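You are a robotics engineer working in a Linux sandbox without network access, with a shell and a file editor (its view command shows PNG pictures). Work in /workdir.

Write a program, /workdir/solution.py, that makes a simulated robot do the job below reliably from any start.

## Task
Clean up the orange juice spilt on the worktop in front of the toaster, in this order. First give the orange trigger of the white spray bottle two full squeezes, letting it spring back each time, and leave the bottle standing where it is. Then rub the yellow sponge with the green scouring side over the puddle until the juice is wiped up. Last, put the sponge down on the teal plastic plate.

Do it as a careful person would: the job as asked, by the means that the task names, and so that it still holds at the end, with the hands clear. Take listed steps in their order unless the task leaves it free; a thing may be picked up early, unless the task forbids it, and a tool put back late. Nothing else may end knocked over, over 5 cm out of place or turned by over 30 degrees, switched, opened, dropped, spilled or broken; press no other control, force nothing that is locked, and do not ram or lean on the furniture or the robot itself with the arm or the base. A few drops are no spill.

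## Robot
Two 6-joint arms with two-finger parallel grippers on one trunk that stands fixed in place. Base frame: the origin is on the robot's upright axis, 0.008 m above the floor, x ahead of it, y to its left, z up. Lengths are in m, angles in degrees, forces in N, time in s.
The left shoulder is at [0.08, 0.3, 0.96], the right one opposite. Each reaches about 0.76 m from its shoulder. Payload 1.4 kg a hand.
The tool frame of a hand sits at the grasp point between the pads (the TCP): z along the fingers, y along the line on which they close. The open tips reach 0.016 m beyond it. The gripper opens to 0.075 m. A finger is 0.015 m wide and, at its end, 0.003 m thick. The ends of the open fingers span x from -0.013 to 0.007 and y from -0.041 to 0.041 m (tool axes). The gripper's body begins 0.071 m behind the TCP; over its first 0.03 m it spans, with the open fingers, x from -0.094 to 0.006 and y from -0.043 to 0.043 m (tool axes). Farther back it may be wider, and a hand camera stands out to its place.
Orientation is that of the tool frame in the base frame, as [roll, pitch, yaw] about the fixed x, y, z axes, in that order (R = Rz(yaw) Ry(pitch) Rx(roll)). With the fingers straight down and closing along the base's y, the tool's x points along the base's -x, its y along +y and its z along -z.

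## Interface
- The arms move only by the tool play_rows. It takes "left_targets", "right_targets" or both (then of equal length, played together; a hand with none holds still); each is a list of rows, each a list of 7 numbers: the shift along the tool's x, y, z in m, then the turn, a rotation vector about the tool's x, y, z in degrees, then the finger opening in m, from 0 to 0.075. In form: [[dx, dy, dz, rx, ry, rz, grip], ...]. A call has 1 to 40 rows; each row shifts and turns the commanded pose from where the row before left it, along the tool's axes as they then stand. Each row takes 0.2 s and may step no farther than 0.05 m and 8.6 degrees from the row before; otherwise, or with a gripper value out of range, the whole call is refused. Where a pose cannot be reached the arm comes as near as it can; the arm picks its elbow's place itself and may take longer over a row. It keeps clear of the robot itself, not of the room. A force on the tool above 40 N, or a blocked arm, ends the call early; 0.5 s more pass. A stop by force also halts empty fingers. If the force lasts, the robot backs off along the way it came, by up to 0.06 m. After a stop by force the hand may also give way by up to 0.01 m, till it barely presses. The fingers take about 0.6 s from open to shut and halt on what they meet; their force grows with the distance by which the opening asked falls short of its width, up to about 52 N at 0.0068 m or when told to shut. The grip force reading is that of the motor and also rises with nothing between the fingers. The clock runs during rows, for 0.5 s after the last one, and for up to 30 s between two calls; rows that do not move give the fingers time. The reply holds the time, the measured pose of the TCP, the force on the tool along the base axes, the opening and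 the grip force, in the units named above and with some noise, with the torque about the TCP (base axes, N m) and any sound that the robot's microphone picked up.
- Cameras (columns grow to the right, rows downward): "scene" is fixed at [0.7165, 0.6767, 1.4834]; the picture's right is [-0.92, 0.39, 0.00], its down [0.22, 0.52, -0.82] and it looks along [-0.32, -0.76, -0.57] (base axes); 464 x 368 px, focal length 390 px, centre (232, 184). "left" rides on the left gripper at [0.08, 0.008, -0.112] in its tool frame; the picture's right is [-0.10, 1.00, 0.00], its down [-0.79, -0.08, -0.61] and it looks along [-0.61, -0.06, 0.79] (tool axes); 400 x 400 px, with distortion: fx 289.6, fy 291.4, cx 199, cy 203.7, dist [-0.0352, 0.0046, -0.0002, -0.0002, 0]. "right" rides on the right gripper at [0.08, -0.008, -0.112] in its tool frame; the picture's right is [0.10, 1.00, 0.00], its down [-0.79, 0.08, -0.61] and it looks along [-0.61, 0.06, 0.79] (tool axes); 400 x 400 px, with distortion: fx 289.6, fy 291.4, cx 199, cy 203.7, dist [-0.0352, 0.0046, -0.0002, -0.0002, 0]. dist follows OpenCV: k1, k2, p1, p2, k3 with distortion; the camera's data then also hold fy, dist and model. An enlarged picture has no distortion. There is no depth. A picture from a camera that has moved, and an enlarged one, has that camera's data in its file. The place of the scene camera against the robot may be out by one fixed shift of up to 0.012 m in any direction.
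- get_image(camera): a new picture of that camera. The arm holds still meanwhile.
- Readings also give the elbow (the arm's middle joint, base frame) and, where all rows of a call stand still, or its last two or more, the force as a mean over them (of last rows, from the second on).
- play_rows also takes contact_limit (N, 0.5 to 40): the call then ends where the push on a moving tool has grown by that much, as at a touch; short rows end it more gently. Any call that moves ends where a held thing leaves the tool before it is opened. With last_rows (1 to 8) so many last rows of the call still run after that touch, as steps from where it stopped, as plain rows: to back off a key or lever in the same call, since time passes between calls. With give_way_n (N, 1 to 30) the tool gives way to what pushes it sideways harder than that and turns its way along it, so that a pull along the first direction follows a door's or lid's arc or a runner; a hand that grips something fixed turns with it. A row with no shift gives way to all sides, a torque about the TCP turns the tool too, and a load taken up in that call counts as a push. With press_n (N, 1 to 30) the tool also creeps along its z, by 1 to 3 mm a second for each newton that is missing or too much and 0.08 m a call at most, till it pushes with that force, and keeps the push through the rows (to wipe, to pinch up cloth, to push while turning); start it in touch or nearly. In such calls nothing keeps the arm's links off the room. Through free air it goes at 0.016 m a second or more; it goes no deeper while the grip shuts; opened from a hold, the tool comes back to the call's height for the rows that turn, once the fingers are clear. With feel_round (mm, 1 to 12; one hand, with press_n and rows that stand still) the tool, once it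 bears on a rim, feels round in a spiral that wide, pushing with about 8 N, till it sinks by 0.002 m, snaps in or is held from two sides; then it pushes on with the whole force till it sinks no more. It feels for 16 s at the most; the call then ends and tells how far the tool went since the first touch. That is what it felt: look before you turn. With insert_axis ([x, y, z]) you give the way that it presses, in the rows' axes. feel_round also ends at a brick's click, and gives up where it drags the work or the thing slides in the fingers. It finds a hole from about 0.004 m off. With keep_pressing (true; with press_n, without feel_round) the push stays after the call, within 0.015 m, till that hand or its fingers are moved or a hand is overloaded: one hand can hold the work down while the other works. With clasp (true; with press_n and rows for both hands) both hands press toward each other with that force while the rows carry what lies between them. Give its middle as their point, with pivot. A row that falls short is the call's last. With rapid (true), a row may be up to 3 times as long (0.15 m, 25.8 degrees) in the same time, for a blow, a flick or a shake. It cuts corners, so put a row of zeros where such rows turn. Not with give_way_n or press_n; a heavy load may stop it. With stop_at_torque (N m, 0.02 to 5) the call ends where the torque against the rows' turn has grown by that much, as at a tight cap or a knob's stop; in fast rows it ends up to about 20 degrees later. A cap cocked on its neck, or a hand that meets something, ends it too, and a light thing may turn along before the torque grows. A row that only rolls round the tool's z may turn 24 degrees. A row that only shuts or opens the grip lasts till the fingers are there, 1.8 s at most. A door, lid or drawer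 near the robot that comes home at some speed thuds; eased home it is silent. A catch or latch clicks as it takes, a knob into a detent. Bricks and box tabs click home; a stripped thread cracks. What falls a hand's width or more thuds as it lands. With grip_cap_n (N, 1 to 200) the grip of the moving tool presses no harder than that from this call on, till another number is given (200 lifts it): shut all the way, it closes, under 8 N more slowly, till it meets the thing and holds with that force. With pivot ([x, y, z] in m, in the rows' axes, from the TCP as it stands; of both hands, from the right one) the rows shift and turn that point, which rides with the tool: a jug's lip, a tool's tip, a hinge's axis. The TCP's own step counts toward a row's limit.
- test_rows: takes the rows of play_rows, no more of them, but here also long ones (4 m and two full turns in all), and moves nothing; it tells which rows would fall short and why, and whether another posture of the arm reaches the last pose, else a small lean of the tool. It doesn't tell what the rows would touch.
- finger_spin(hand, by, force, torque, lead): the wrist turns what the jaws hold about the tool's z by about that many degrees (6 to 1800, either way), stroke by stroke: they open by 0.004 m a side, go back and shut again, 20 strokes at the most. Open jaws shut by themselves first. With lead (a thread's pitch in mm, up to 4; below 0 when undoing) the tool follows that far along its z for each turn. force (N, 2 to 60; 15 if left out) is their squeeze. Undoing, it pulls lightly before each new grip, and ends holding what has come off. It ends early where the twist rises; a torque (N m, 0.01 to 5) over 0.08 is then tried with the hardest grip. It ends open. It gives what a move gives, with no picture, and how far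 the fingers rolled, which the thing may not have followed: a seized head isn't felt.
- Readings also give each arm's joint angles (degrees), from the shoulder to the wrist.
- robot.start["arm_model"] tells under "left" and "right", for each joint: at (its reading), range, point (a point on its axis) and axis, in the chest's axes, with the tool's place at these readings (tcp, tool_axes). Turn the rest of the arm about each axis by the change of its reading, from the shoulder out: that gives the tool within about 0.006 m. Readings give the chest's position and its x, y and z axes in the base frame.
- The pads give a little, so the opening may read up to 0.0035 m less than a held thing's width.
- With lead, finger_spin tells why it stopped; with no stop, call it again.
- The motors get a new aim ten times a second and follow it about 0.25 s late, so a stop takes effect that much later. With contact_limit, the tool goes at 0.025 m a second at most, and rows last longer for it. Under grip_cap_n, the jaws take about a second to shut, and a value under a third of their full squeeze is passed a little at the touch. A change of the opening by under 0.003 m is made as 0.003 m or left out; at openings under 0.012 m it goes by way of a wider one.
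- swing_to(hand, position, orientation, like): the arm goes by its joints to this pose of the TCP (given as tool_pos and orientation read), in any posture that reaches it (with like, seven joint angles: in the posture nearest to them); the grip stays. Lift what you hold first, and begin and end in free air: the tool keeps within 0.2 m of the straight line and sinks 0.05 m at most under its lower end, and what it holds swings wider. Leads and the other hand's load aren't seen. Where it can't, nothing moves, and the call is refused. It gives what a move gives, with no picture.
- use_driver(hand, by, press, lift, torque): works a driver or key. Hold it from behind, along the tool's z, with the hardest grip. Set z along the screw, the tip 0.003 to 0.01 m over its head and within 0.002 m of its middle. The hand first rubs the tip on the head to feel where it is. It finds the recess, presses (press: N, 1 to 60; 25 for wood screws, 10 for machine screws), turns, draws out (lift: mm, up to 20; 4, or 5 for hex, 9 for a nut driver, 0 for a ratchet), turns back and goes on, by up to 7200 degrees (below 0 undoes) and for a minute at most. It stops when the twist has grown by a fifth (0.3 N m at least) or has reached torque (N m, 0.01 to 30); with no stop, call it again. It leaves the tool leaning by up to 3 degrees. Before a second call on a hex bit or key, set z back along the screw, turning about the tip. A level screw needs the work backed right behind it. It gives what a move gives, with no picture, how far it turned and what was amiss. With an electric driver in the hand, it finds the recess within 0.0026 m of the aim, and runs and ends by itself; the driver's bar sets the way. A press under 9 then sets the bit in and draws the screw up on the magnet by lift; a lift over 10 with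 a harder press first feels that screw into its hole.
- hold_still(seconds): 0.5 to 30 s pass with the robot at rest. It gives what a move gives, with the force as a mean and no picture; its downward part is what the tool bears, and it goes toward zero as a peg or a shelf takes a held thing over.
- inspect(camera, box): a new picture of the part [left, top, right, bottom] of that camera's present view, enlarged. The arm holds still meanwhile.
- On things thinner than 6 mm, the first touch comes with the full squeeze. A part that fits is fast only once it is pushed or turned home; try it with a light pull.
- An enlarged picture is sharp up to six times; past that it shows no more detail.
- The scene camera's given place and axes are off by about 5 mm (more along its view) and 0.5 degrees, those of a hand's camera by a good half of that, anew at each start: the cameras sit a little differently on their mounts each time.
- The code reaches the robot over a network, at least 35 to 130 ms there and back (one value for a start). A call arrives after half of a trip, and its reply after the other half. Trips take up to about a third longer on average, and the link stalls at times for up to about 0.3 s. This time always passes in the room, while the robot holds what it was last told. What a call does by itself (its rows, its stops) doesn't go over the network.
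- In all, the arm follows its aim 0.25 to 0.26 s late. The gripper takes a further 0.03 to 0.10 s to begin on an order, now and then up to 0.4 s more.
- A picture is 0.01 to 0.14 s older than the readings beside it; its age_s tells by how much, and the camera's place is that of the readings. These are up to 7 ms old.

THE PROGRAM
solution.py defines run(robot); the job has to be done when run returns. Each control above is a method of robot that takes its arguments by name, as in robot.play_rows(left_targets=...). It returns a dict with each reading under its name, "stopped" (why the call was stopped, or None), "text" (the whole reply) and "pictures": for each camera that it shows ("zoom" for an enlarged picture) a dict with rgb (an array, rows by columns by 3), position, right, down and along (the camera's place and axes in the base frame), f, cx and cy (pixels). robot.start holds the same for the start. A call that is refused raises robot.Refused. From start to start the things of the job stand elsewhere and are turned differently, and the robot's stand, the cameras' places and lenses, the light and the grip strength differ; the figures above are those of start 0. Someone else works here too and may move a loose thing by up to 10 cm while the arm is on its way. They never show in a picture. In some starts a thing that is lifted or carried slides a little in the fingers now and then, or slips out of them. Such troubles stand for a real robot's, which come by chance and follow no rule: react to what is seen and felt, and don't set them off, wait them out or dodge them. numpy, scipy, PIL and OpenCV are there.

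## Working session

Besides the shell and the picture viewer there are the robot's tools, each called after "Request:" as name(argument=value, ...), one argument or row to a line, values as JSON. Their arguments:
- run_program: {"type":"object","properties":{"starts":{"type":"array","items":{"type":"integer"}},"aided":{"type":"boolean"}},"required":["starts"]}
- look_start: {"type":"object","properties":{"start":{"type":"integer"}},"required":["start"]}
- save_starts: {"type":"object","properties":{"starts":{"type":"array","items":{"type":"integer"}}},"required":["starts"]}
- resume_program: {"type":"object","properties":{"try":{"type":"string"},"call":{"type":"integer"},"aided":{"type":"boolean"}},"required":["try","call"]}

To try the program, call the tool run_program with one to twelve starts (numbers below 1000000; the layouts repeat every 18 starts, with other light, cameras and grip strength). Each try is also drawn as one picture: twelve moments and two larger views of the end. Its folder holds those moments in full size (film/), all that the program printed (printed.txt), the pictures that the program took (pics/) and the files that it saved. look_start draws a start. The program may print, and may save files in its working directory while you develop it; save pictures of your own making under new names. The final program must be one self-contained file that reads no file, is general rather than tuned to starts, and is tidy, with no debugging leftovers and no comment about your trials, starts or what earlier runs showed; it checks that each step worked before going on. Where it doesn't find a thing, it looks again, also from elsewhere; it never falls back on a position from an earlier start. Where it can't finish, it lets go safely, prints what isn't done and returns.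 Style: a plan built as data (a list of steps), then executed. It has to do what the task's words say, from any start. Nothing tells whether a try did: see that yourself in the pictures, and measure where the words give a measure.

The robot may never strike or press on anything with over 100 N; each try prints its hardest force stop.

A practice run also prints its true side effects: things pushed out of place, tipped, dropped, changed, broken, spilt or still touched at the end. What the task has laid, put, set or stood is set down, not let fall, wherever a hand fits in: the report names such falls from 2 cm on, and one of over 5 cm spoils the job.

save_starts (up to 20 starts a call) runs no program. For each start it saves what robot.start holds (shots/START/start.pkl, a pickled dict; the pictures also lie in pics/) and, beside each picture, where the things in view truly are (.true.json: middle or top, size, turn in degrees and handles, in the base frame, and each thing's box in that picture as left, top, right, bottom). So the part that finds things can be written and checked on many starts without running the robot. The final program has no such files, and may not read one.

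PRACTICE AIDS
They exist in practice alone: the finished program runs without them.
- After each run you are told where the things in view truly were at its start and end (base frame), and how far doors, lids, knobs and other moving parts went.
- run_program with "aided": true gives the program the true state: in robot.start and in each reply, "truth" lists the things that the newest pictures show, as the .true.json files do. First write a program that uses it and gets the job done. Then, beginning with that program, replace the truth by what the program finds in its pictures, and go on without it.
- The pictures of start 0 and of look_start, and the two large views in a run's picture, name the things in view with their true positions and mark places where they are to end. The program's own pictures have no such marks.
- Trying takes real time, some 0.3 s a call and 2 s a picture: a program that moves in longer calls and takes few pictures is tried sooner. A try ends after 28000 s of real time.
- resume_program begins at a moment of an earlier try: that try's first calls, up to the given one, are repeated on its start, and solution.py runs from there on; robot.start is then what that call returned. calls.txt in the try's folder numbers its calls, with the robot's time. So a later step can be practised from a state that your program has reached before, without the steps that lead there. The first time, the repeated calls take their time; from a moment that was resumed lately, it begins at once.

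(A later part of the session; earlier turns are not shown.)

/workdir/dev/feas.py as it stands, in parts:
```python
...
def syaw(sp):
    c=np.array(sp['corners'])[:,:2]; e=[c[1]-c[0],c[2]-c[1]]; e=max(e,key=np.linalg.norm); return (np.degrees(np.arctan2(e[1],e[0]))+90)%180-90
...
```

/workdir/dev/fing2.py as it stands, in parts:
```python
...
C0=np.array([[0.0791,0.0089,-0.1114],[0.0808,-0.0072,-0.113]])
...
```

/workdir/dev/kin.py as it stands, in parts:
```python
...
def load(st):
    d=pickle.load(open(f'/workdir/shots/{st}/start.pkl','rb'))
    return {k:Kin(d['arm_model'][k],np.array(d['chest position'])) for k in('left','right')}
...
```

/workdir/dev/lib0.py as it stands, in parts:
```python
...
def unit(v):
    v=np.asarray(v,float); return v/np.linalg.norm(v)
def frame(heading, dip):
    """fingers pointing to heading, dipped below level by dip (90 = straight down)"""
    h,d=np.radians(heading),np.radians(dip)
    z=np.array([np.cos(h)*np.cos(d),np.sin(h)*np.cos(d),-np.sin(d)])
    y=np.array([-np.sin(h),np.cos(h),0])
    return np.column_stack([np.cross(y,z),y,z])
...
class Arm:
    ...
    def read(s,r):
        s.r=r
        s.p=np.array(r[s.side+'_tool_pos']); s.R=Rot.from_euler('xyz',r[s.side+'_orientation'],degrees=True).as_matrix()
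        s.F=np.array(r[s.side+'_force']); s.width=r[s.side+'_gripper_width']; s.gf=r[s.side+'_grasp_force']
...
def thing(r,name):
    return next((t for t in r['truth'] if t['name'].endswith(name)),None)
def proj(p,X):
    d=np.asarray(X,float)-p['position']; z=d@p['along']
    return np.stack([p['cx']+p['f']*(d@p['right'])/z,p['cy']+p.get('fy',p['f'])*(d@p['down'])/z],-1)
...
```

```bash
cd /workdir/dev; cat > fing3.py <<'E'
from lib0 import *
from scipy.optimize import least_squares, minimize
from scipy.ndimage import map_coordinates
import glob
exec(open('fing2.py').read().split('def pts')[0])
def pts(x):
    xs=lambda z: x[0]+(x[20]-x[0])*(z-x[21])/(x[7]-x[21])
    return np.array([[x[0],.038,x[21]],[x[0],x[1],x[21]],[x[2],.038,x[22]],[x[3],.038,-.04],[xs(x[5]),x[4],x[5]],[xs(-.035),x[6],-.035],[x[20],.038,x[7]]])
def res(x):
    P=pts(x); o=[]
    for k,(cx,f2) in enumerate(obs):
        C=C0[k]+x[8+3*k:11+3*k]; Rv=Rot.from_rotvec(x[14+3*k:17+3*k]).as_matrix()@V
        for sg,uv in zip((-1,1),f2):
            q=(P*[1,sg,1]-C)@Rv; q=q[:,:2]/q[:,2:]*1160+[cx,240]; uv=np.array(uv,float)
            for i in (0,1,2,4,6): o+=list(q[i]-uv[i])
            for i,j in((3,2),(5,4)): d=unit(q[i]-q[j]); e=uv[i]-q[j]; o.append(d[0]*e[1]-d[1]*e[0])
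    return np.r_[np.array(o)/2,x[8:14]/0.002,x[14:20]/0.004]
r=least_squares(res,np.r_[.006,.0405,-.005,-.05,.044,-.01,.05,-.055,np.zeros(12),.006,.016,.016],x_scale=1e-3)
P=pts(r.x); print(P.round(4),r.x[8:14].round(4),np.degrees(r.x[14:20]).round(2),np.abs(r.fun).max())
O=P[[3,2,0,1,4,5]]
def calib(r,side):
    p=r['pictures'][side]; K=np.array([[p['f'],0,p['cx']],[0,p['fy'],p['cy']],[0,0,1]])
    g=np.log(cv2.GaussianBlur(cv2.undistort(p['rgb'],K,p['dist']).astype(np.float32),(0,0),1.0)+10)
    Rt=Rot.from_euler('xyz',r[side+'_orientation'],degrees=True).as_matrix(); T=np.array(r[side+'_tool_pos'])
    X=[];N=[]
    for sg in(-1,1):
        Q=(O*[1,sg,1])@Rt.T+T
        for a,b in zip(Q[:-1],Q[1:]):
            d=proj(p,b)-proj(p,a); n=int(min(np.linalg.norm(d),25))+1
            for t in (np.arange(n)+.5)/n: X.append(a+(b-a)*t); N.append(unit([-d[1],d[0]]))
    X=np.array(X);N=np.array(N)
    def score(D):
        uv=proj(p,X[None]+(D@Rt.T)[:,None]); s=lambda q:cv2.remap(g,q[...,0].astype('f'),q[...,1].astype('f'),1)
        return np.sqrt(np.linalg.norm(s(uv+N)-s(uv-N),axis=-1)).mean(1)
    c=np.zeros(3)
    for st,n in((.0007,10),(.0002,6)):
        a=np.arange(-n,n+1)*st; D=c+np.stack(np.meshgrid(a,a,a),-1).reshape(-1,3); s=score(D); c=D[s.argmax()]
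    return c,s.max()
for side in('left','right'):
    A=[]
    for f in sorted(glob.glob('../shots/*/start.pkl')):
        c,s=calib(pickle.load(open(f,'rb')),side); A.append([*c*1e3,s])
    A=np.array(A); print(side,np.median(A,0).round(2),A.mean(0).round(2),A.std(0).round(2)); print(np.sort(np.linalg.norm(A[:,:3]-np.median(A[:,:3],0),axis=1)).round(1)); print((A[:,:3]@V).std(0))
E
python3 fing3.py
```

```text
[[ 0.0082  0.038   0.0115]
 [ 0.0082  0.0402  0.0115]
 [-0.0029  0.038   0.0114]
 [-0.0413  0.038  -0.04  ]
 [ 0.0108  0.0438 -0.0188]
 [ 0.0121  0.0486 -0.035 ]
 [ 0.0145  0.038  -0.0629]] [ 0.0001 -0.004  -0.0029 -0.0001  0.0016  0.0029] [-0.35  0.06 -0.16 -0.22 -0.06 -0.12] 4.425099260862055
left [-3.3   0.9   4.7   0.64] [-3.29  0.86  4.32  0.63] [2.33 1.83 2.61 0.1 ]
[0.2 1.4 1.5 1.6 1.8 1.9 1.9 2.  2.2 2.5 2.5 2.6 2.9 2.9 3.1 3.2 3.6 3.6
 3.6 3.8 4.  4.2 4.4 4.5 4.6 4.7 4.8 4.8 5.1 5.2 5.2 5.3 5.4 5.7 5.9 6.
 6.5]
[1.82715496 1.78853503 3.00001753]
right [-2.6   0.5   3.2   0.51] [-1.58  0.88  3.01  0.54] [2.61 1.95 2.74 0.1 ]
[1.  1.  1.1 1.1 1.6 1.8 2.  2.1 2.3 2.3 2.3 2.4 2.5 2.8 2.8 3.  3.3 3.4
 3.5 3.6 4.6 4.7 4.9 4.9 5.2 5.2 5.2 5.2 5.7 5.7 6.  6.1 6.2 6.3 6.9 7.4
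 8.8]
[1.94864303 1.97583147 3.22467061]
```

Request:
save_starts(
  starts=[36,37,38,39,40,41,42,43,45,46,47,48,49,50,51,52,53,54,55,56],
)

```text
shots/36: start.pkl, pics/000_scene.true.json, pics/000_right.true.json, pics/000_left.true.json
shots/37: start.pkl, pics/000_scene.true.json, pics/000_right.true.json, pics/000_left.true.json
shots/38: start.pkl, pics/000_scene.true.json, pics/000_right.true.json, pics/000_left.true.json
shots/39: start.pkl, pics/000_scene.true.json, pics/000_right.true.json, pics/000_left.true.json
shots/40: start.pkl, pics/000_scene.true.json, pics/000_right.true.json, pics/000_left.true.json
shots/41: start.pkl, pics/000_scene.true.json, pics/000_right.true.json, pics/000_left.true.json
shots/42: start.pkl, pics/000_scene.true.json, pics/000_right.true.json, pics/000_left.true.json
shots/43: start.pkl, pics/000_scene.true.json, pics/000_right.true.json, pics/000_left.true.json
shots/45: start.pkl, pics/000_scene.true.json, pics/000_right.true.json, pics/000_left.true.json
shots/46: start.pkl, pics/000_scene.true.json, pics/000_right.true.json, pics/000_left.true.json
shots/47: start.pkl, pics/000_scene.true.json, pics/000_right.true.json, pics/000_left.true.json
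shots/48: start.pkl, pics/000_scene.true.json, pics/000_right.true.json, pics/000_left.true.json
shots/49: start.pkl, pics/000_scene.true.json, pics/000_right.true.json, pics/000_left.true.json
shots/50: start.pkl, pics/000_scene.true.json, pics/000_right.true.json, pics/000_left.true.json
shots/51: start.pkl, pics/000_scene.true.json, pics/000_right.true.json, pics/000_left.true.json
shots/52: start.pkl, pics/000_scene.true.json, pics/000_right.true.json, pics/000_left.true.json
shots/53: start.pkl, pics/000_scene.true.json, pics/000_right.true.json, pics/000_left.true.json
shots/54: start.pkl, pics/000_scene.true.json, pics/000_right.true.json, pics/000_left.true.json
shots/55: start.pkl, pics/000_scene.true.json, pics/000_right.true.json, pics/000_left.true.json
shots/56: start.pkl, pics/000_scene.true.json, pics/000_right.true.json, pics/000_left.true.json
```

Request:
save_starts(
  starts=[57,58,59,60,61,63,64,65,66,67,68,69,70,71,72,73,74,75,76,80],
)

```text
shots/57: start.pkl, pics/000_scene.true.json, pics/000_right.true.json, pics/000_left.true.json
shots/58: start.pkl, pics/000_scene.true.json, pics/000_right.true.json, pics/000_left.true.json
shots/59: start.pkl, pics/000_scene.true.json, pics/000_right.true.json, pics/000_left.true.json
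shots/60: start.pkl, pics/000_scene.true.json, pics/000_right.true.json, pics/000_left.true.json
shots/61: start.pkl, pics/000_scene.true.json, pics/000_right.true.json, pics/000_left.true.json
shots/63: start.pkl, pics/000_scene.true.json, pics/000_right.true.json, pics/000_left.true.json
shots/64: start.pkl, pics/000_scene.true.json, pics/000_right.true.json, pics/000_left.true.json
shots/65: start.pkl, pics/000_scene.true.json, pics/000_right.true.json, pics/000_left.true.json
shots/66: start.pkl, pics/000_scene.true.json, pics/000_right.true.json, pics/000_left.true.json
shots/67: start.pkl, pics/000_scene.true.json, pics/000_right.true.json, pics/000_left.true.json
shots/68: start.pkl, pics/000_scene.true.json, pics/000_right.true.json, pics/000_left.true.json
shots/69: start.pkl, pics/000_scene.true.json, pics/000_right.true.json, pics/000_left.true.json
shots/70: start.pkl, pics/000_scene.true.json, pics/000_right.true.json, pics/000_left.true.json
shots/71: start.pkl, pics/000_scene.true.json, pics/000_right.true.json, pics/000_left.true.json
shots/72: start.pkl, pics/000_scene.true.json, pics/000_right.true.json, pics/000_left.true.json
shots/73: start.pkl, pics/000_scene.true.json, pics/000_right.true.json, pics/000_left.true.json
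shots/74: start.pkl, pics/000_scene.true.json, pics/000_right.true.json, pics/000_left.true.json
shots/75: start.pkl, pics/000_scene.true.json, pics/000_right.true.json, pics/000_left.true.json
shots/76: start.pkl, pics/000_scene.true.json, pics/000_right.true.json, pics/000_left.true.json
shots/80: start.pkl, pics/000_scene.true.json, pics/000_right.true.json, pics/000_left.true.json
```

```bash
cd /workdir/dev; cat > data.py <<'E'
import pickle,json,glob,numpy as np
from feas import pud,bp,syaw
def starts(): return sorted(int(f.split('/')[-2]) for f in glob.glob('/workdir/shots/*/start.pkl'))
def start(s): return pickle.load(open(f'/workdir/shots/{s}/start.pkl','rb'))
TR={}
for s in starts():
    TR.setdefault(s%18,{}).update({x['name']:x for x in json.load(open(f'/workdir/shots/{s}/pics/000_scene.true.json'))['things']})
for l,t in TR.items():
    z=t['plastic plate']['foot_top_z'][0]; t['z']=z
    if 'spray bottle' not in t: t['spray bottle']=dict(centre=[0.6,0.1315,z+.135],yaw=-90.5,foot_top_z=[z,z+.27])
    b=t['spray bottle']; a=np.radians(b['yaw']+130+90)
    t['puddle']=np.array([b['centre'][0]+.204*np.cos(a),b['centre'][1]+.204*np.sin(a),z]); t['syaw']=syaw(t['sponge'])
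E
cat > col.py <<'E'
from data import *
from lib0 import *
S={}
for s in starts():
    p=start(s)['pictures']['scene']; t=TR[s%18]; z=t['z']
    g=cv2.GaussianBlur(p['rgb'].astype('f'),(0,0),0.7); lg=np.log(g+8); a=lg[...,0]-lg[...,1]; b=lg[...,2]-lg[...,1]; v=g.mean(-1)
    m=(v>np.median(v))&(g.max(-1)<245); a0,b0=np.median(a[m]),np.median(b[m]); a=a-a0; b=b-b0
    S.setdefault('wb',[]).append([a0,b0,np.median(v[m])])
    Y,X=np.mgrid[:368,:464]
    def pick(name,P,rad,score,n):
        uv=proj(p,P); k=p['f']/((np.array(P)-p['position'])@p['along']); m=np.hypot(X-uv[0],Y-uv[1])<rad*k
        i=np.argsort(-score[m])[:max(3,int(n*k*k))]; S.setdefault(name,[]).append([np.median(a[m][i]),np.median(b[m][i]),np.median(v[m][i])])
    pick('collar',[*t['spray bottle']['centre'][:2],z+.225],.035,a,.0004)
    pick('green',t['sponge']['centre'],.045,-a-b,.002)
    pick('yellow',t['sponge']['centre'],.055,.5*a-b,.0004)
    pick('plate',t['plastic plate']['centre'],.08,-a,.008)
    pick('puddle',t['puddle'],.04,a-b,.0018)
    pick('top',t['puddle']+[.07,-.05,0],.04,0*a,1)
for k,A in S.items(): print(k); print(np.percentile(A,[0,3,50,97,100],axis=0).T.round(2))
for l in range(18): print(l,[k for k in TR[l] if k not in TR[0]], TR[l]['spray bottle']['centre'])
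print(list(TR[0]))
E
python3 col.py
```

```text
wb
[[-5.0000e-02 -3.0000e-02  7.0000e-02  1.3000e-01  1.4000e-01]
 [-1.3000e-01 -1.2000e-01 -4.0000e-02  7.0000e-02  9.0000e-02]
 [ 9.7000e+01  9.9720e+01  1.1712e+02  1.3719e+02  1.4595e+02]]
collar
[[  0.49   0.51   0.62   0.73   0.77]
 [ -1.16  -1.03  -0.71  -0.45  -0.29]
 [ 34.66  44.08  80.74 108.36 122.8 ]]
green
[[-0.64 -0.6  -0.46 -0.33 -0.26]
 [-0.5  -0.47 -0.37 -0.28 -0.25]
 [36.09 40.03 49.6  64.86 73.89]]
yellow
[[-4.3000e-01 -6.0000e-02  5.0000e-02  2.2000e-01  3.1000e-01]
 [-6.5000e-01 -6.0000e-01 -4.6000e-01 -3.6000e-01 -3.5000e-01]
 [ 3.7580e+01  7.0620e+01  1.1961e+02  1.6090e+02  1.7050e+02]]
plate
[[-6.4000e-01 -6.0000e-01 -5.2000e-01 -4.4000e-01 -4.3000e-01]
 [-9.0000e-02 -8.0000e-02 -2.0000e-02  4.0000e-02  5.0000e-02]
 [ 8.3690e+01  8.6140e+01  1.0656e+02  1.3361e+02  1.3866e+02]]
puddle
[[ 1.1000e-01  2.1000e-01  3.0000e-01  3.9000e-01  4.0000e-01]
 [-5.5000e-01 -5.0000e-01 -2.9000e-01 -1.5000e-01 -1.2000e-01]
 [ 7.2390e+01  7.7360e+01  9.6560e+01  1.2660e+02  1.3859e+02]]
top
[[-0.0000e+00  1.0000e-02  4.0000e-02  7.0000e-02  9.0000e-02]
 [-8.0000e-02 -7.0000e-02 -3.0000e-02  1.0000e-02  2.0000e-02]
 [ 8.4120e+01  8.7710e+01  1.1101e+02  1.4167e+02  1.5154e+02]]
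0 [] [0.528, -0.313, 1.037]
1 ['pot cupboard left door'] [0.526, -0.313, 1.054]
2 ['pot cupboard left door'] [0.528, -0.289, 1.037]
3 ['pot cupboard left door', 'left browning slider'] [0.552, -0.187, 1.035]
4 ['pot cupboard left door'] [0.507, -0.292, 1.051]
5 [] [0.524, -0.293, 1.041]
6 ['pot cupboard left door'] [0.536, -0.308, 1.043]
7 ['pot cupboard left door'] [0.61, -0.233, 1.055]
8 ['left toaster lever', 'smart display', 'timer start key', 'add thirty seconds key', 'left browning slider', 'timer clear key'] [0.6, 0.1315, 1.041]
9 [] [0.589, -0.285, 1.041]
10 [] [0.563, -0.322, 1.037]
11 [] [0.471, -0.293, 1.053]
12 ['pot cupboard left door', 'left browning slider'] [0.648, -0.157, 1.053]
13 ['pot cupboard left door'] [0.542, -0.277, 1.037]
14 ['pot cupboard left door', 'left browning slider'] [0.568, -0.177, 1.054]
15 [] [0.52, -0.256, 1.05]
16 [] [0.476, -0.333, 1.039]
17 ['pot cupboard left door'] [0.513, -0.2, 1.049]
['second spray bottle trigger', 'sponge', 'plastic plate', 'spray bottle', 'egg cup', 'pot cupboard right door', 'z', 'puddle', 'syaw']
```

```bash
cd /workdir/dev; mkdir -p parts; cat > parts/a_head.py <<'E'
"""Spray twice, wipe up the juice with the sponge, and put the sponge on the plate.

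The scene camera finds the things, the hand cameras guide the last centimetres, and heights
are felt. Lengths are in metres and angles in degrees, in the robot's base frame.
"""
from collections import namedtuple
from itertools import product

import cv2
import numpy as np
from scipy.optimize import least_squares
from scipy.spatial.transform import Rotation

UP = np.array([0.0, 0.0, 1.0])
OPEN = 0.075
USUAL_WORKTOP = 0.91                # only where the search for the real height begins
SPONGE_SIZE = np.array([0.09, 0.06, 0.031])
PLATE_RADIUS, PLATE_HEIGHT = 0.095, 0.022
BOTTLE_RADIUS, BOTTLE_HEIGHT = 0.06, 0.27
COLLAR_FOOT = 0.21                  # height of the bottle's collar over its foot


class Failed(Exception):
    """A step cannot be done."""


# ---------------------------------------------------------------- geometry

def unit(vector):
    return np.asarray(vector, float) / np.linalg.norm(vector)


def towards(heading):
    return np.array([np.cos(np.radians(heading)), np.sin(np.radians(heading)), 0.0])


def heading_of(vector):
    return float(np.degrees(np.arctan2(vector[1], vector[0])))


def wrap(angle, period=360):
    return (angle + period / 2) % period - period / 2


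def flat_distance(a, b):
    return np.linalg.norm((np.asarray(a) - b)[..., :2], axis=-1)


def at_height(point, height):
    return np.array([point[0], point[1], height])


def turn(rotation_vector):
    return cv2.Rodrigues(np.radians(np.asarray(rotation_vector, float)))[0]


def turn_between(start, end):
    """Rotation vector from one orientation to another, in the axes of the first."""
    return Rotation.from_matrix(start.T @ end).as_rotvec(degrees=True)


def hand_axes(heading, dip):
    """Tool axes for fingers that point along heading, dip below level and close level."""
    along = towards(heading) * np.cos(np.radians(dip)) - UP * np.sin(np.radians(dip))
    across = towards(heading + 90)
    return np.column_stack([np.cross(across, along), across, along])


E
cat > parts/c_vision.py <<'E'
# ---------------------------------------------------------------- pictures

def grown(mask, pixels):
    size = 2 * int(round(pixels)) + 1
    disc = cv2.getStructuringElement(cv2.MORPH_ELLIPSE, (size, size))
    return cv2.dilate(mask.astype(np.uint8), disc) > 0


def blobs(mask):
    """(area, middle, mask) of each connected part, the largest first."""
    count, labels, stats, middles = cv2.connectedComponentsWithStats(mask.astype(np.uint8))
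    areas = stats[:, cv2.CC_STAT_AREA]
    order = sorted(range(1, count), key=lambda i: -areas[i])[:40]
    return [(areas[i], middles[i], labels == i) for i in order if areas[i] >= 6]


class View:
    """A picture without distortion and colour cast, and the camera that took it."""

    def __init__(self, picture, cast=None):
        rgb, self.f = picture["rgb"], picture["f"]
        self.centre = np.array([picture["cx"], picture["cy"]])
        self.origin = np.array(picture["position"], float)
        self.axes = np.column_stack([picture["right"], picture["down"], picture["along"]])
        if "dist" in picture:
            ideal, real = (np.array([[self.f, 0, self.centre[0]], [0, fy, self.centre[1]], [0, 0, 1]])
                           for fy in (self.f, picture.get("fy", self.f)))
            rgb = cv2.undistort(rgb, real, np.array(picture["dist"], float), None, ideal)
        smooth = cv2.GaussianBlur(rgb.astype(np.float32), (0, 0), 0.9)
        self.logs = np.log(smooth + 8)
        self.light = smooth.mean(axis=2)
        red, blue = (self.logs[..., channel] - self.logs[..., 1] for channel in (0, 2))
        if cast is None:
            plain = (self.light >= np.median(self.light)) & (np.hypot(red, blue) < 0.3)
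            cast = (np.median(red[plain]), np.median(blue[plain])) if plain.any() else (0, 0)
        self.cast, self.red, self.blue = cast, red - cast[0], blue - cast[1]
        self.hidden = np.ones(self.light.shape, bool)
        self.hidden[2:-2, 2:-2] = False

    def depth(self, points):
        return (points - self.origin) @ self.axes[:, 2]

    def project(self, points):
        local = (points - self.origin) @ self.axes
        return self.centre + self.f * local[..., :2] / np.maximum(local[..., 2:], 0.005)

    def ray(self, pixels):
        return (pixels - self.centre) / self.f @ self.axes[:, :2].T + self.axes[:, 2]

    def on_level(self, pixels, height):
        rays = self.ray(np.asarray(pixels, float))
        return self.origin + rays * (height - self.origin[2]) / rays[..., 2:]

    def scale(self, point):
        """Pixels per metre at a point."""
        return self.f / max(self.depth(point), 0.02)

    def silhouette(self, parts):
        """Mask of convex parts, each given by its corner points."""
        mask = np.zeros(self.light.shape, np.uint8)
        for part in parts:
            pixels = np.clip(self.project(part), -5000, 5000).round().astype(np.int32)
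            cv2.fillConvexPoly(mask, cv2.convexHull(pixels), 1)
        return mask > 0

    def coloured(self, colour):
        red, blue = self.red, self.blue
        if colour == "orange":
            mask = (red > 0.22) & (red - blue > 0.5)
        elif colour == "teal":
            mask = (red < -0.17) & (blue > 0.36 * red) & (blue < 0.2) & (self.light > 50)
        elif colour == "green":
            mask = (red < -0.16) & (blue < 0.36 * red) & (red + blue < -0.36)
        else:
            mask = (red >= -0.16) & (blue < -0.22) & (red < -0.5 * blue)
        mask = (mask & ~self.hidden).astype(np.uint8)
        return cv2.morphologyEx(mask, cv2.MORPH_CLOSE, np.ones((3, 3), np.uint8)) > 0

    def outline(self, mask, count=150):
        """Evenly spread points of a mask's rim, without those where something hides it."""
        rims = cv2.findContours(mask.astype(np.uint8), cv2.RETR_EXTERNAL, cv2.CHAIN_APPROX_NONE)[0]
        points = np.vstack([np.zeros((0, 2), int)] + [rim[:, 0] for rim in rims])
        points = points[~grown(self.hidden, 3)[points[:, 1], points[:, 0]]]
        return points[::max(1, len(points) // count)].astype(float)


# ---------------------------------------------------------------- shapes of the things

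def ring(radius, height, count=32):
    return np.array([towards(360 * i / count) * radius + UP * height for i in range(count)])


def prism(profile, half_width):
    return np.array([[x, y, z] for x, z in profile for y in (-half_width, half_width)])


def sponge_layer(low, high, rounding=0.007):
    half = SPONGE_SIZE[:2] / 2 - rounding
    return np.vstack([ring(rounding, z, 12) + [sx * half[0], sy * half[1], 0]
                      for sx, sy, z in product((-1, 1), (-1, 1), (low, high))])


def spray_head(pull=0.0):
    """The head's orange parts: origin in the collar's foot, x along the nozzle."""
    pivot = np.array([0.035, 0.0, 0.038])
    knee = [(0.0385, 0.012), (0.0465, 0.012)]
    trigger = [prism(knee + [(0.030, 0.036), (0.039, 0.038)], 0.006),
               prism(knee + [(0.0375, -0.008), (0.0425, -0.008)], 0.006)]
    return {"orange": [np.vstack([ring(0.0167, 0), ring(0.0167, 0.019)]),
                       np.vstack([ring(0.0112, 0.015), ring(0.0112, 0.031)]),
                       prism(product((0.0435, 0.058), (0.0415, 0.058)), 0.008)]
            + [(part - pivot) @ turn([0, pull, 0]).T + pivot for part in trigger]}


SPRAY_HEAD = spray_head()
SPONGE = {"green": [sponge_layer(0.008, 0.0155)], "green yellow": [sponge_layer(-0.0155, 0.0155)]}
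PLATE = {"teal": [np.vstack([ring(PLATE_RADIUS, PLATE_HEIGHT, 48), ring(0.065, 0.002)])]}


class Seen(namedtuple("Seen", "place axes match")):
    """The pose of a thing, and how well its shape matched the picture (0 to 1)."""

    @property
    def heading(self):
        return heading_of(self.axes[:, 0])

    def posed(self, parts):
        return [part @ self.axes.T + self.place for part in parts]


def rim_distance(view, points, parts):
    """Signed distance, in pixels, of picture points from the silhouette of convex parts."""
    nearest = np.full(len(points), np.inf)
    for part in parts:
        pixels = view.project(part)
        hull = pixels[cv2.convexHull(pixels.astype(np.float32), returnPoints=False)[:, 0]]
        edges = np.roll(hull, -1, axis=0) - hull
        normals = edges[:, ::-1] * [1, -1] / (np.linalg.norm(edges, axis=1, keepdims=True) + 1e-12)
        nearest = np.minimum(nearest, (points @ normals.T - (hull * normals).sum(axis=1)).max(axis=1))
    return nearest + 0.5


def fit_shape(view, shape, masks, guess, orientations, doubt):
    """Pose in which a shape's outlines best match those of the masks.

    doubt holds how far the guess may be off in height, and the orientations in tilt.
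    """
    outlines = {colour: view.outline(mask) for colour, mask in masks.items()}
    if min(len(points) for points in outlines.values()) < 15:
        return None
    tolerance = 1.0 + 0.0005 * view.scale(guess)
    first = next(iter(shape))

    def posed(x, axes):
        return Seen(guess + x[:3] / 1000, turn([x[3], x[4], 0]) @ turn(UP * x[5]) @ axes, 0.0)

    def misfit(x, axes):
        seen = posed(x, axes)
        return np.concatenate([rim_distance(view, outlines[colour], seen.posed(parts))
                               for colour, parts in shape.items()]) / tolerance

    def residuals(x, axes, softness):
        errors = misfit(x, axes) / softness
        return np.r_[0.5 * np.sign(errors) * np.sqrt(np.log1p(errors ** 2)),
                     x[2] / 1000 / doubt[0], x[3:5] / doubt[1]]

    def rough_fit(axes):
        drawn = view.project(np.mean([part.mean(axis=0) for part in shape[first]], axis=0) @ axes.T + guess)
        shift = (view.ray(outlines[first].mean(axis=0)) - view.ray(drawn)) * view.depth(guess)
        return least_squares(residuals, np.r_[shift * 1000, 0, 0, 0], args=(axes, 5), method="lm",
                             max_nfev=100), axes

    rough = sorted(map(rough_fit, orientations), key=lambda entry: entry[0].cost)[:3]
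    fine = [(least_squares(residuals, fit.x, args=(axes, 1), method="lm", max_nfev=300), axes)
            for fit, axes in rough]
    fit, axes = min(fine, key=lambda entry: entry[0].cost)
    seen = posed(fit.x, axes)
    drawn = view.silhouette(seen.posed(shape[first])) & ~view.hidden
    filled = masks[first][drawn].mean() if drawn.any() else 0.0
    return seen._replace(match=float(min(filled, np.mean(np.abs(misfit(fit.x, axes)) < 1.5))))


E
cat > hfit.py <<'E'
exec(open('parts/a_head.py').read()+open('parts/c_vision.py').read())
import pickle,time
from lib0 import thing
np.set_printoptions(suppress=True,linewidth=200)
def head_mask(v,g):
    m=np.zeros_like(v.hidden); k=v.scale(g)
    for a,c,b in blobs(v.coloured('orange')):
        if np.linalg.norm(c-v.project(g+UP*.025))<.085*k and 2e-5<a/k/k<2.5e-3: m|=b
    return m
D=[];SP=[];PL=[]
for run in('005_start5','005_start7'):
    L=pickle.load(open(f'../runs/{run}/log.pkl','rb')); s=L[0][1]; b=thing(s,'spray bottle')
    g=np.array([*b['centre'][:2],b['foot_top_z'][0]+.21])-towards(b['yaw']+180)*.0025
    cast=View(s['pictures']['scene']).cast
    for n,r in L[1:]:
        p=list(r['pictures'].values())[0]; sc=n not in('a','hz')
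        v=View(p,cast if sc else None); t=time.time()
        if n in('head','a','hz'):
            m=head_mask(v,g)
            f=fit_shape(v,SPRAY_HEAD,{'orange':m},g,[turn(UP*a) for a in range(0,360,45)],(.012,.7) if sc else (.03,3))
            print(run,n,((f.place-g)*1e3).round(1),round(f.heading-b['yaw']-180,1),np.degrees(f.axes[:2,2]).round(1),round(f.match,2),round(time.time()-t,2))
            D.append((v,m,f,sc,g))
        if n=='sponge':
            sp=thing(s,'sponge'); gr=blobs(v.coloured('green'))[0][2]; al=blobs(v.coloured('green')|v.coloured('yellow'))[0][2]
            f=fit_shape(v,SPONGE,{'green':gr,'green yellow':al},np.array(sp['centre']),[turn(UP*a) for a in range(0,180,45)],(.012,.7))
            print(run,n,((f.place-sp['centre'])*1e3).round(1),f.heading,f.match); SP.append((v,gr,al,f))
        if n=='plate':
            sp=thing(s,'plate'); gr=blobs(v.coloured('teal'))[0][2]; g0=np.array(sp['centre'])-UP*.011
            f=fit_shape(v,PLATE,{'teal':gr},g0,[np.eye(3)],(.012,.7))
            print(run,n,((f.place-g0)*1e3).round(1),f.match)
def model(p):
    p=p/1e3; knee=[(p[0],p[2]),(p[1],p[2])]
    return [np.vstack([ring(p[3],0),ring(p[3],p[4])]),np.vstack([ring(p[5],.015),ring(p[5],p[6])]),prism(product(p[7:9],p[9:11]),p[11]),prism(knee+[(p[12],p[13]),(p[14],p[15])],p[16]),prism(knee+[(p[17],p[19]),(p[18],p[19])],p[16])]
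p0=np.array([38.5,46.5,12,16.7,19,11.2,31,43.5,58,41.5,58,8,30,36,39,38,6,37.5,42.5,-8])
O=[d[0].outline(d[1],200) for d in D]
def res(x):
    M=model(x[:20]); o=[(x[:20]-p0)/2]
    for i,(v,m,f,sc,g) in enumerate(D):
        y=x[20+6*i:26+6*i]; s=Seen(f.place+y[:3]/1e3,turn(y[3:])@f.axes,0)
        e=rim_distance(v,O[i],s.posed(M))/1.5; o+=[np.sign(e)*np.sqrt(np.log1p(e*e)),[(s.place-g)@v.axes[:,2]/(.005 if sc else .02)],np.degrees(s.axes[:2,2])/(.3 if sc else 3)]
    return np.concatenate(o)
r=least_squares(res,np.r_[p0,np.zeros(6*len(D))],method='lm',max_nfev=4000); print(p0); print(r.x[:20].round(1)); print(r.x[20:].reshape(-1,6).round(1))
E
python3 hfit.py
```

```text
005_start5 head [-1.7 28.3 11.2] 0.6 [ 0.  -0.3] 0.8 0.44
005_start5 sponge [-19.4  35.4  30.5] 52.285021774683855 0.9782130912565695
005_start5 plate [-16.1  24.6  23.2] 0.5094339622641509
005_start5 a [  5.1  -6.3 -18.2] 7.1 [ 0.8 -0.4] 0.72 0.61
005_start5 a [ 11.4  -7.1 -16.6] 8.1 [-4.4  5.1] 0.76 0.68
005_start5 a [ 10.9  -1.8 -16. ] 12.3 [-0.5  0.9] 0.72 0.45
005_start5 a [ 10.7  -1.2 -15.2] 13.2 [ 0.8 -0.2] 0.7 0.47
005_start5 hz [  9.9  -0.7 -15.3] 13.6 [1.  2.5] 0.67 0.47
005_start7 head [-20.7   9.2 -10.6] -2.0 [0.2 0.4] 0.76 0.52
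005_start7 sponge [-10.   26.5  18.6] -3.8426258920830416 0.9480981664958433
005_start7 plate [-11.6   8.1  -3.4] 0.8959537572254336
005_start7 a [ 5.3  0.6 -3.5] 6.7 [-1.1 -0. ] 0.68 0.55
005_start7 a [ 6.1 -0.6 -1.4] 7.6 [-6.1  3.2] 0.72 0.61
005_start7 a [ 3.   0.9 -2.2] 9.5 [-1.9  0.7] 0.7 0.52
005_start7 a [ 3.1  0.6 -1.7] 12.4 [-0.7  0.5] 0.69 0.52
005_start7 hz [ 2.4  1.3 -1.9] 12.1 [-0.2  0.2] 0.62 0.55
[38.5 46.5 12.  16.7 19.  11.2 31.  43.5 58.  41.5 58.   8.  30.  36.  39.  38.   6.  37.5 42.5 -8. ]
[41.8 48.3 11.  16.8 16.1 10.8 28.2 47.6 58.4 42.2 57.5  8.1 33.6 34.6 40.8 36.5  7.3 41.7 46.  -9.2]
[[  9.  -14.9  -7.9   0.1  -0.3   5.5]
 [  1.9  -4.    1.3  -2.2  -0.6  -3.9]
 [  3.9  -5.7   3.2   0.2   1.3  -4.5]
 [  5.7  -6.9   6.1  -4.5  -2.9  -8.2]
 [  4.9  -6.    6.   -3.6  -0.7  -6.4]
 [  4.4  -4.9   5.3   1.1   0.6  -7.6]
 [  0.3   6.4   5.2   1.    0.1   2.1]
 [  2.8  -3.6   1.4  -1.6  -1.2   4.9]
 [  5.4  -5.7   4.2  -0.7  -0.8  -5.6]
 [  7.1  -6.6   7.1  -3.8  -5.   -7.7]
 [  5.2  -5.1   6.4  -2.7  -2.9  -7.9]
 [  4.9  -4.9   6.2  -1.8  -1.5  -7.6]]
```

```bash
cd /workdir/dev; python3 - <<'E'
s=open('hfit.py').read()
s=s.split("def model(p):")[0].replace("print(run,n","0 and print(run,n")+'''
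def model(p):
    p=p/1e3; knee=[(p[0],p[2]),(p[1],p[2])]
    return [np.vstack([ring(p[3],0),ring(p[3],p[4])]),np.vstack([ring(p[5],.015),ring(p[5],p[6])]),prism(product(p[7:9],p[9:11]),p[11]),prism(knee+[(p[12],p[13]),(p[14],p[15])],p[16]),prism(knee+[(p[17],p[19]),(p[18],p[19])],p[16])],prism([(-.018,p[20]),(.012,p[21]),(p[23],p[22]),(p[23],.06),(-.018,.058)],p[24])
p0=np.array([38.5,46.5,12,16.7,19,11.2,31,43.5,58,41.5,58,8,30,36,39,38,6,37.5,42.5,-8,30,32,40,43.5,11.5]); n=len(p0)
O=[d[0].outline(d[1],200) for d in D]
def parts(x,i):
    v,m,f,sc,g=D[i]; M,H=model(x[:n]); y=x[n+6*i:n+6+6*i]; s=Seen(f.place+y[:3]/1e3,turn(y[3:])@f.axes,0)
    return s,s.posed(M),min(s.posed([H[::2],H[1::2]]),key=lambda q:np.linalg.norm(q.mean(0)-v.origin))
def res(x,k):
    o=[(x[:n]-p0)/1.5]
    for i,(v,m,f,sc,g) in enumerate(D):
        s,M,H=parts(x,i)
        e=np.maximum(rim_distance(v,O[i],M),1-rim_distance(v,O[i],[H]))/k; o+=[np.sign(e)*np.sqrt(np.log1p(e*e))*.5,[(s.place-g)@v.axes[:,2]/(.004 if sc else .02)],np.degrees(s.axes[:2,2])/(.3 if sc else 3)]
    return np.concatenate(o)
x=np.r_[p0,np.zeros(6*len(D))]
for k in(4,1.5): x=least_squares(res,x,args=(k,),max_nfev=25).x
print(p0); print(x[:n].round(1))
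ims=[]
for i,(v,m,f,sc,g) in enumerate(D):
    s,M,H=parts(x,i); print(((s.place-g)*1e3).round(1),round(s.heading,1),np.degrees(s.axes[:2,2]).round(1))
    if i in(0,1,4,5,6,11):
        im=np.clip(np.exp(v.logs[...,::-1])-8,0,255).astype(np.uint8); c=v.project(s.place+s.axes@[.02,0,.025]); k=460/(v.scale(g)*.1)
        A=np.array([[k,0,230-k*c[0]],[0,k,230-k*c[1]]]); im=cv2.warpAffine(im,A,(460,460)); T=lambda q:(q*k+A[:,2]).round().astype(np.int32)
        for P in M+[H]: cv2.polylines(im,[cv2.convexHull(T(v.project(P)))],True,(0,255,0))
        for q in T(O[i]): cv2.circle(im,tuple(q),1,(255,0,0),-1)
        ims.append(im)
cv2.imwrite('t.png',np.vstack([np.hstack(ims[:3]),np.hstack(ims[3:])]))
'''
open('hfit.py','w').write(s)
E
time python3 hfit.py
```

```text
[38.5 46.5 12.  16.7 19.  11.2 31.  43.5 58.  41.5 58.   8.  30.  36.  39.  38.   6.  37.5 42.5 -8.  30.  32.  40.  43.5 11.5]
[41.5 47.1 11.2 16.4 16.1 10.7 27.9 45.  58.  42.4 57.3  7.7 33.6 34.9 40.  36.2  7.4 40.8 44.6 -8.6 28.9 30.  39.5 45.  10.9]
[ 9.4 10.7  1.3] 45.9 [-0.1 -0.1]
[  1.6  -4.4 -17. ] 40.4 [0.7 0.5]
[ 11.   -8.1 -14.5] 43.8 [-1.6  3.2]
[ 12.1  -4.1 -11.9] 45.4 [-1.6  3. ]
[ 11.9  -3.3 -11. ] 48.3 [0.4 1.7]
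[ 10.8  -2.  -11.8] 48.2 [ 2.  -0.1]
[-21.   14.   -6.7] 53.4 [0.4 0.1]
[ 2.2  1.7 -2.4] 49.6 [-2.9  0.4]
[ 6.3 -2.3  1.2] 53.6 [-3.9  2. ]
[ 5.2 -1.8  2.6] 54.6 [-3.9  2.2]
[ 4.3 -1.5  2.7] 57.7 [-1.7  1.4]
[ 3.7 -0.8  2.3] 57.9 [-0.6  0.6]
real	0m53.130s
user	0m57.776s
sys	0m0.169s
```

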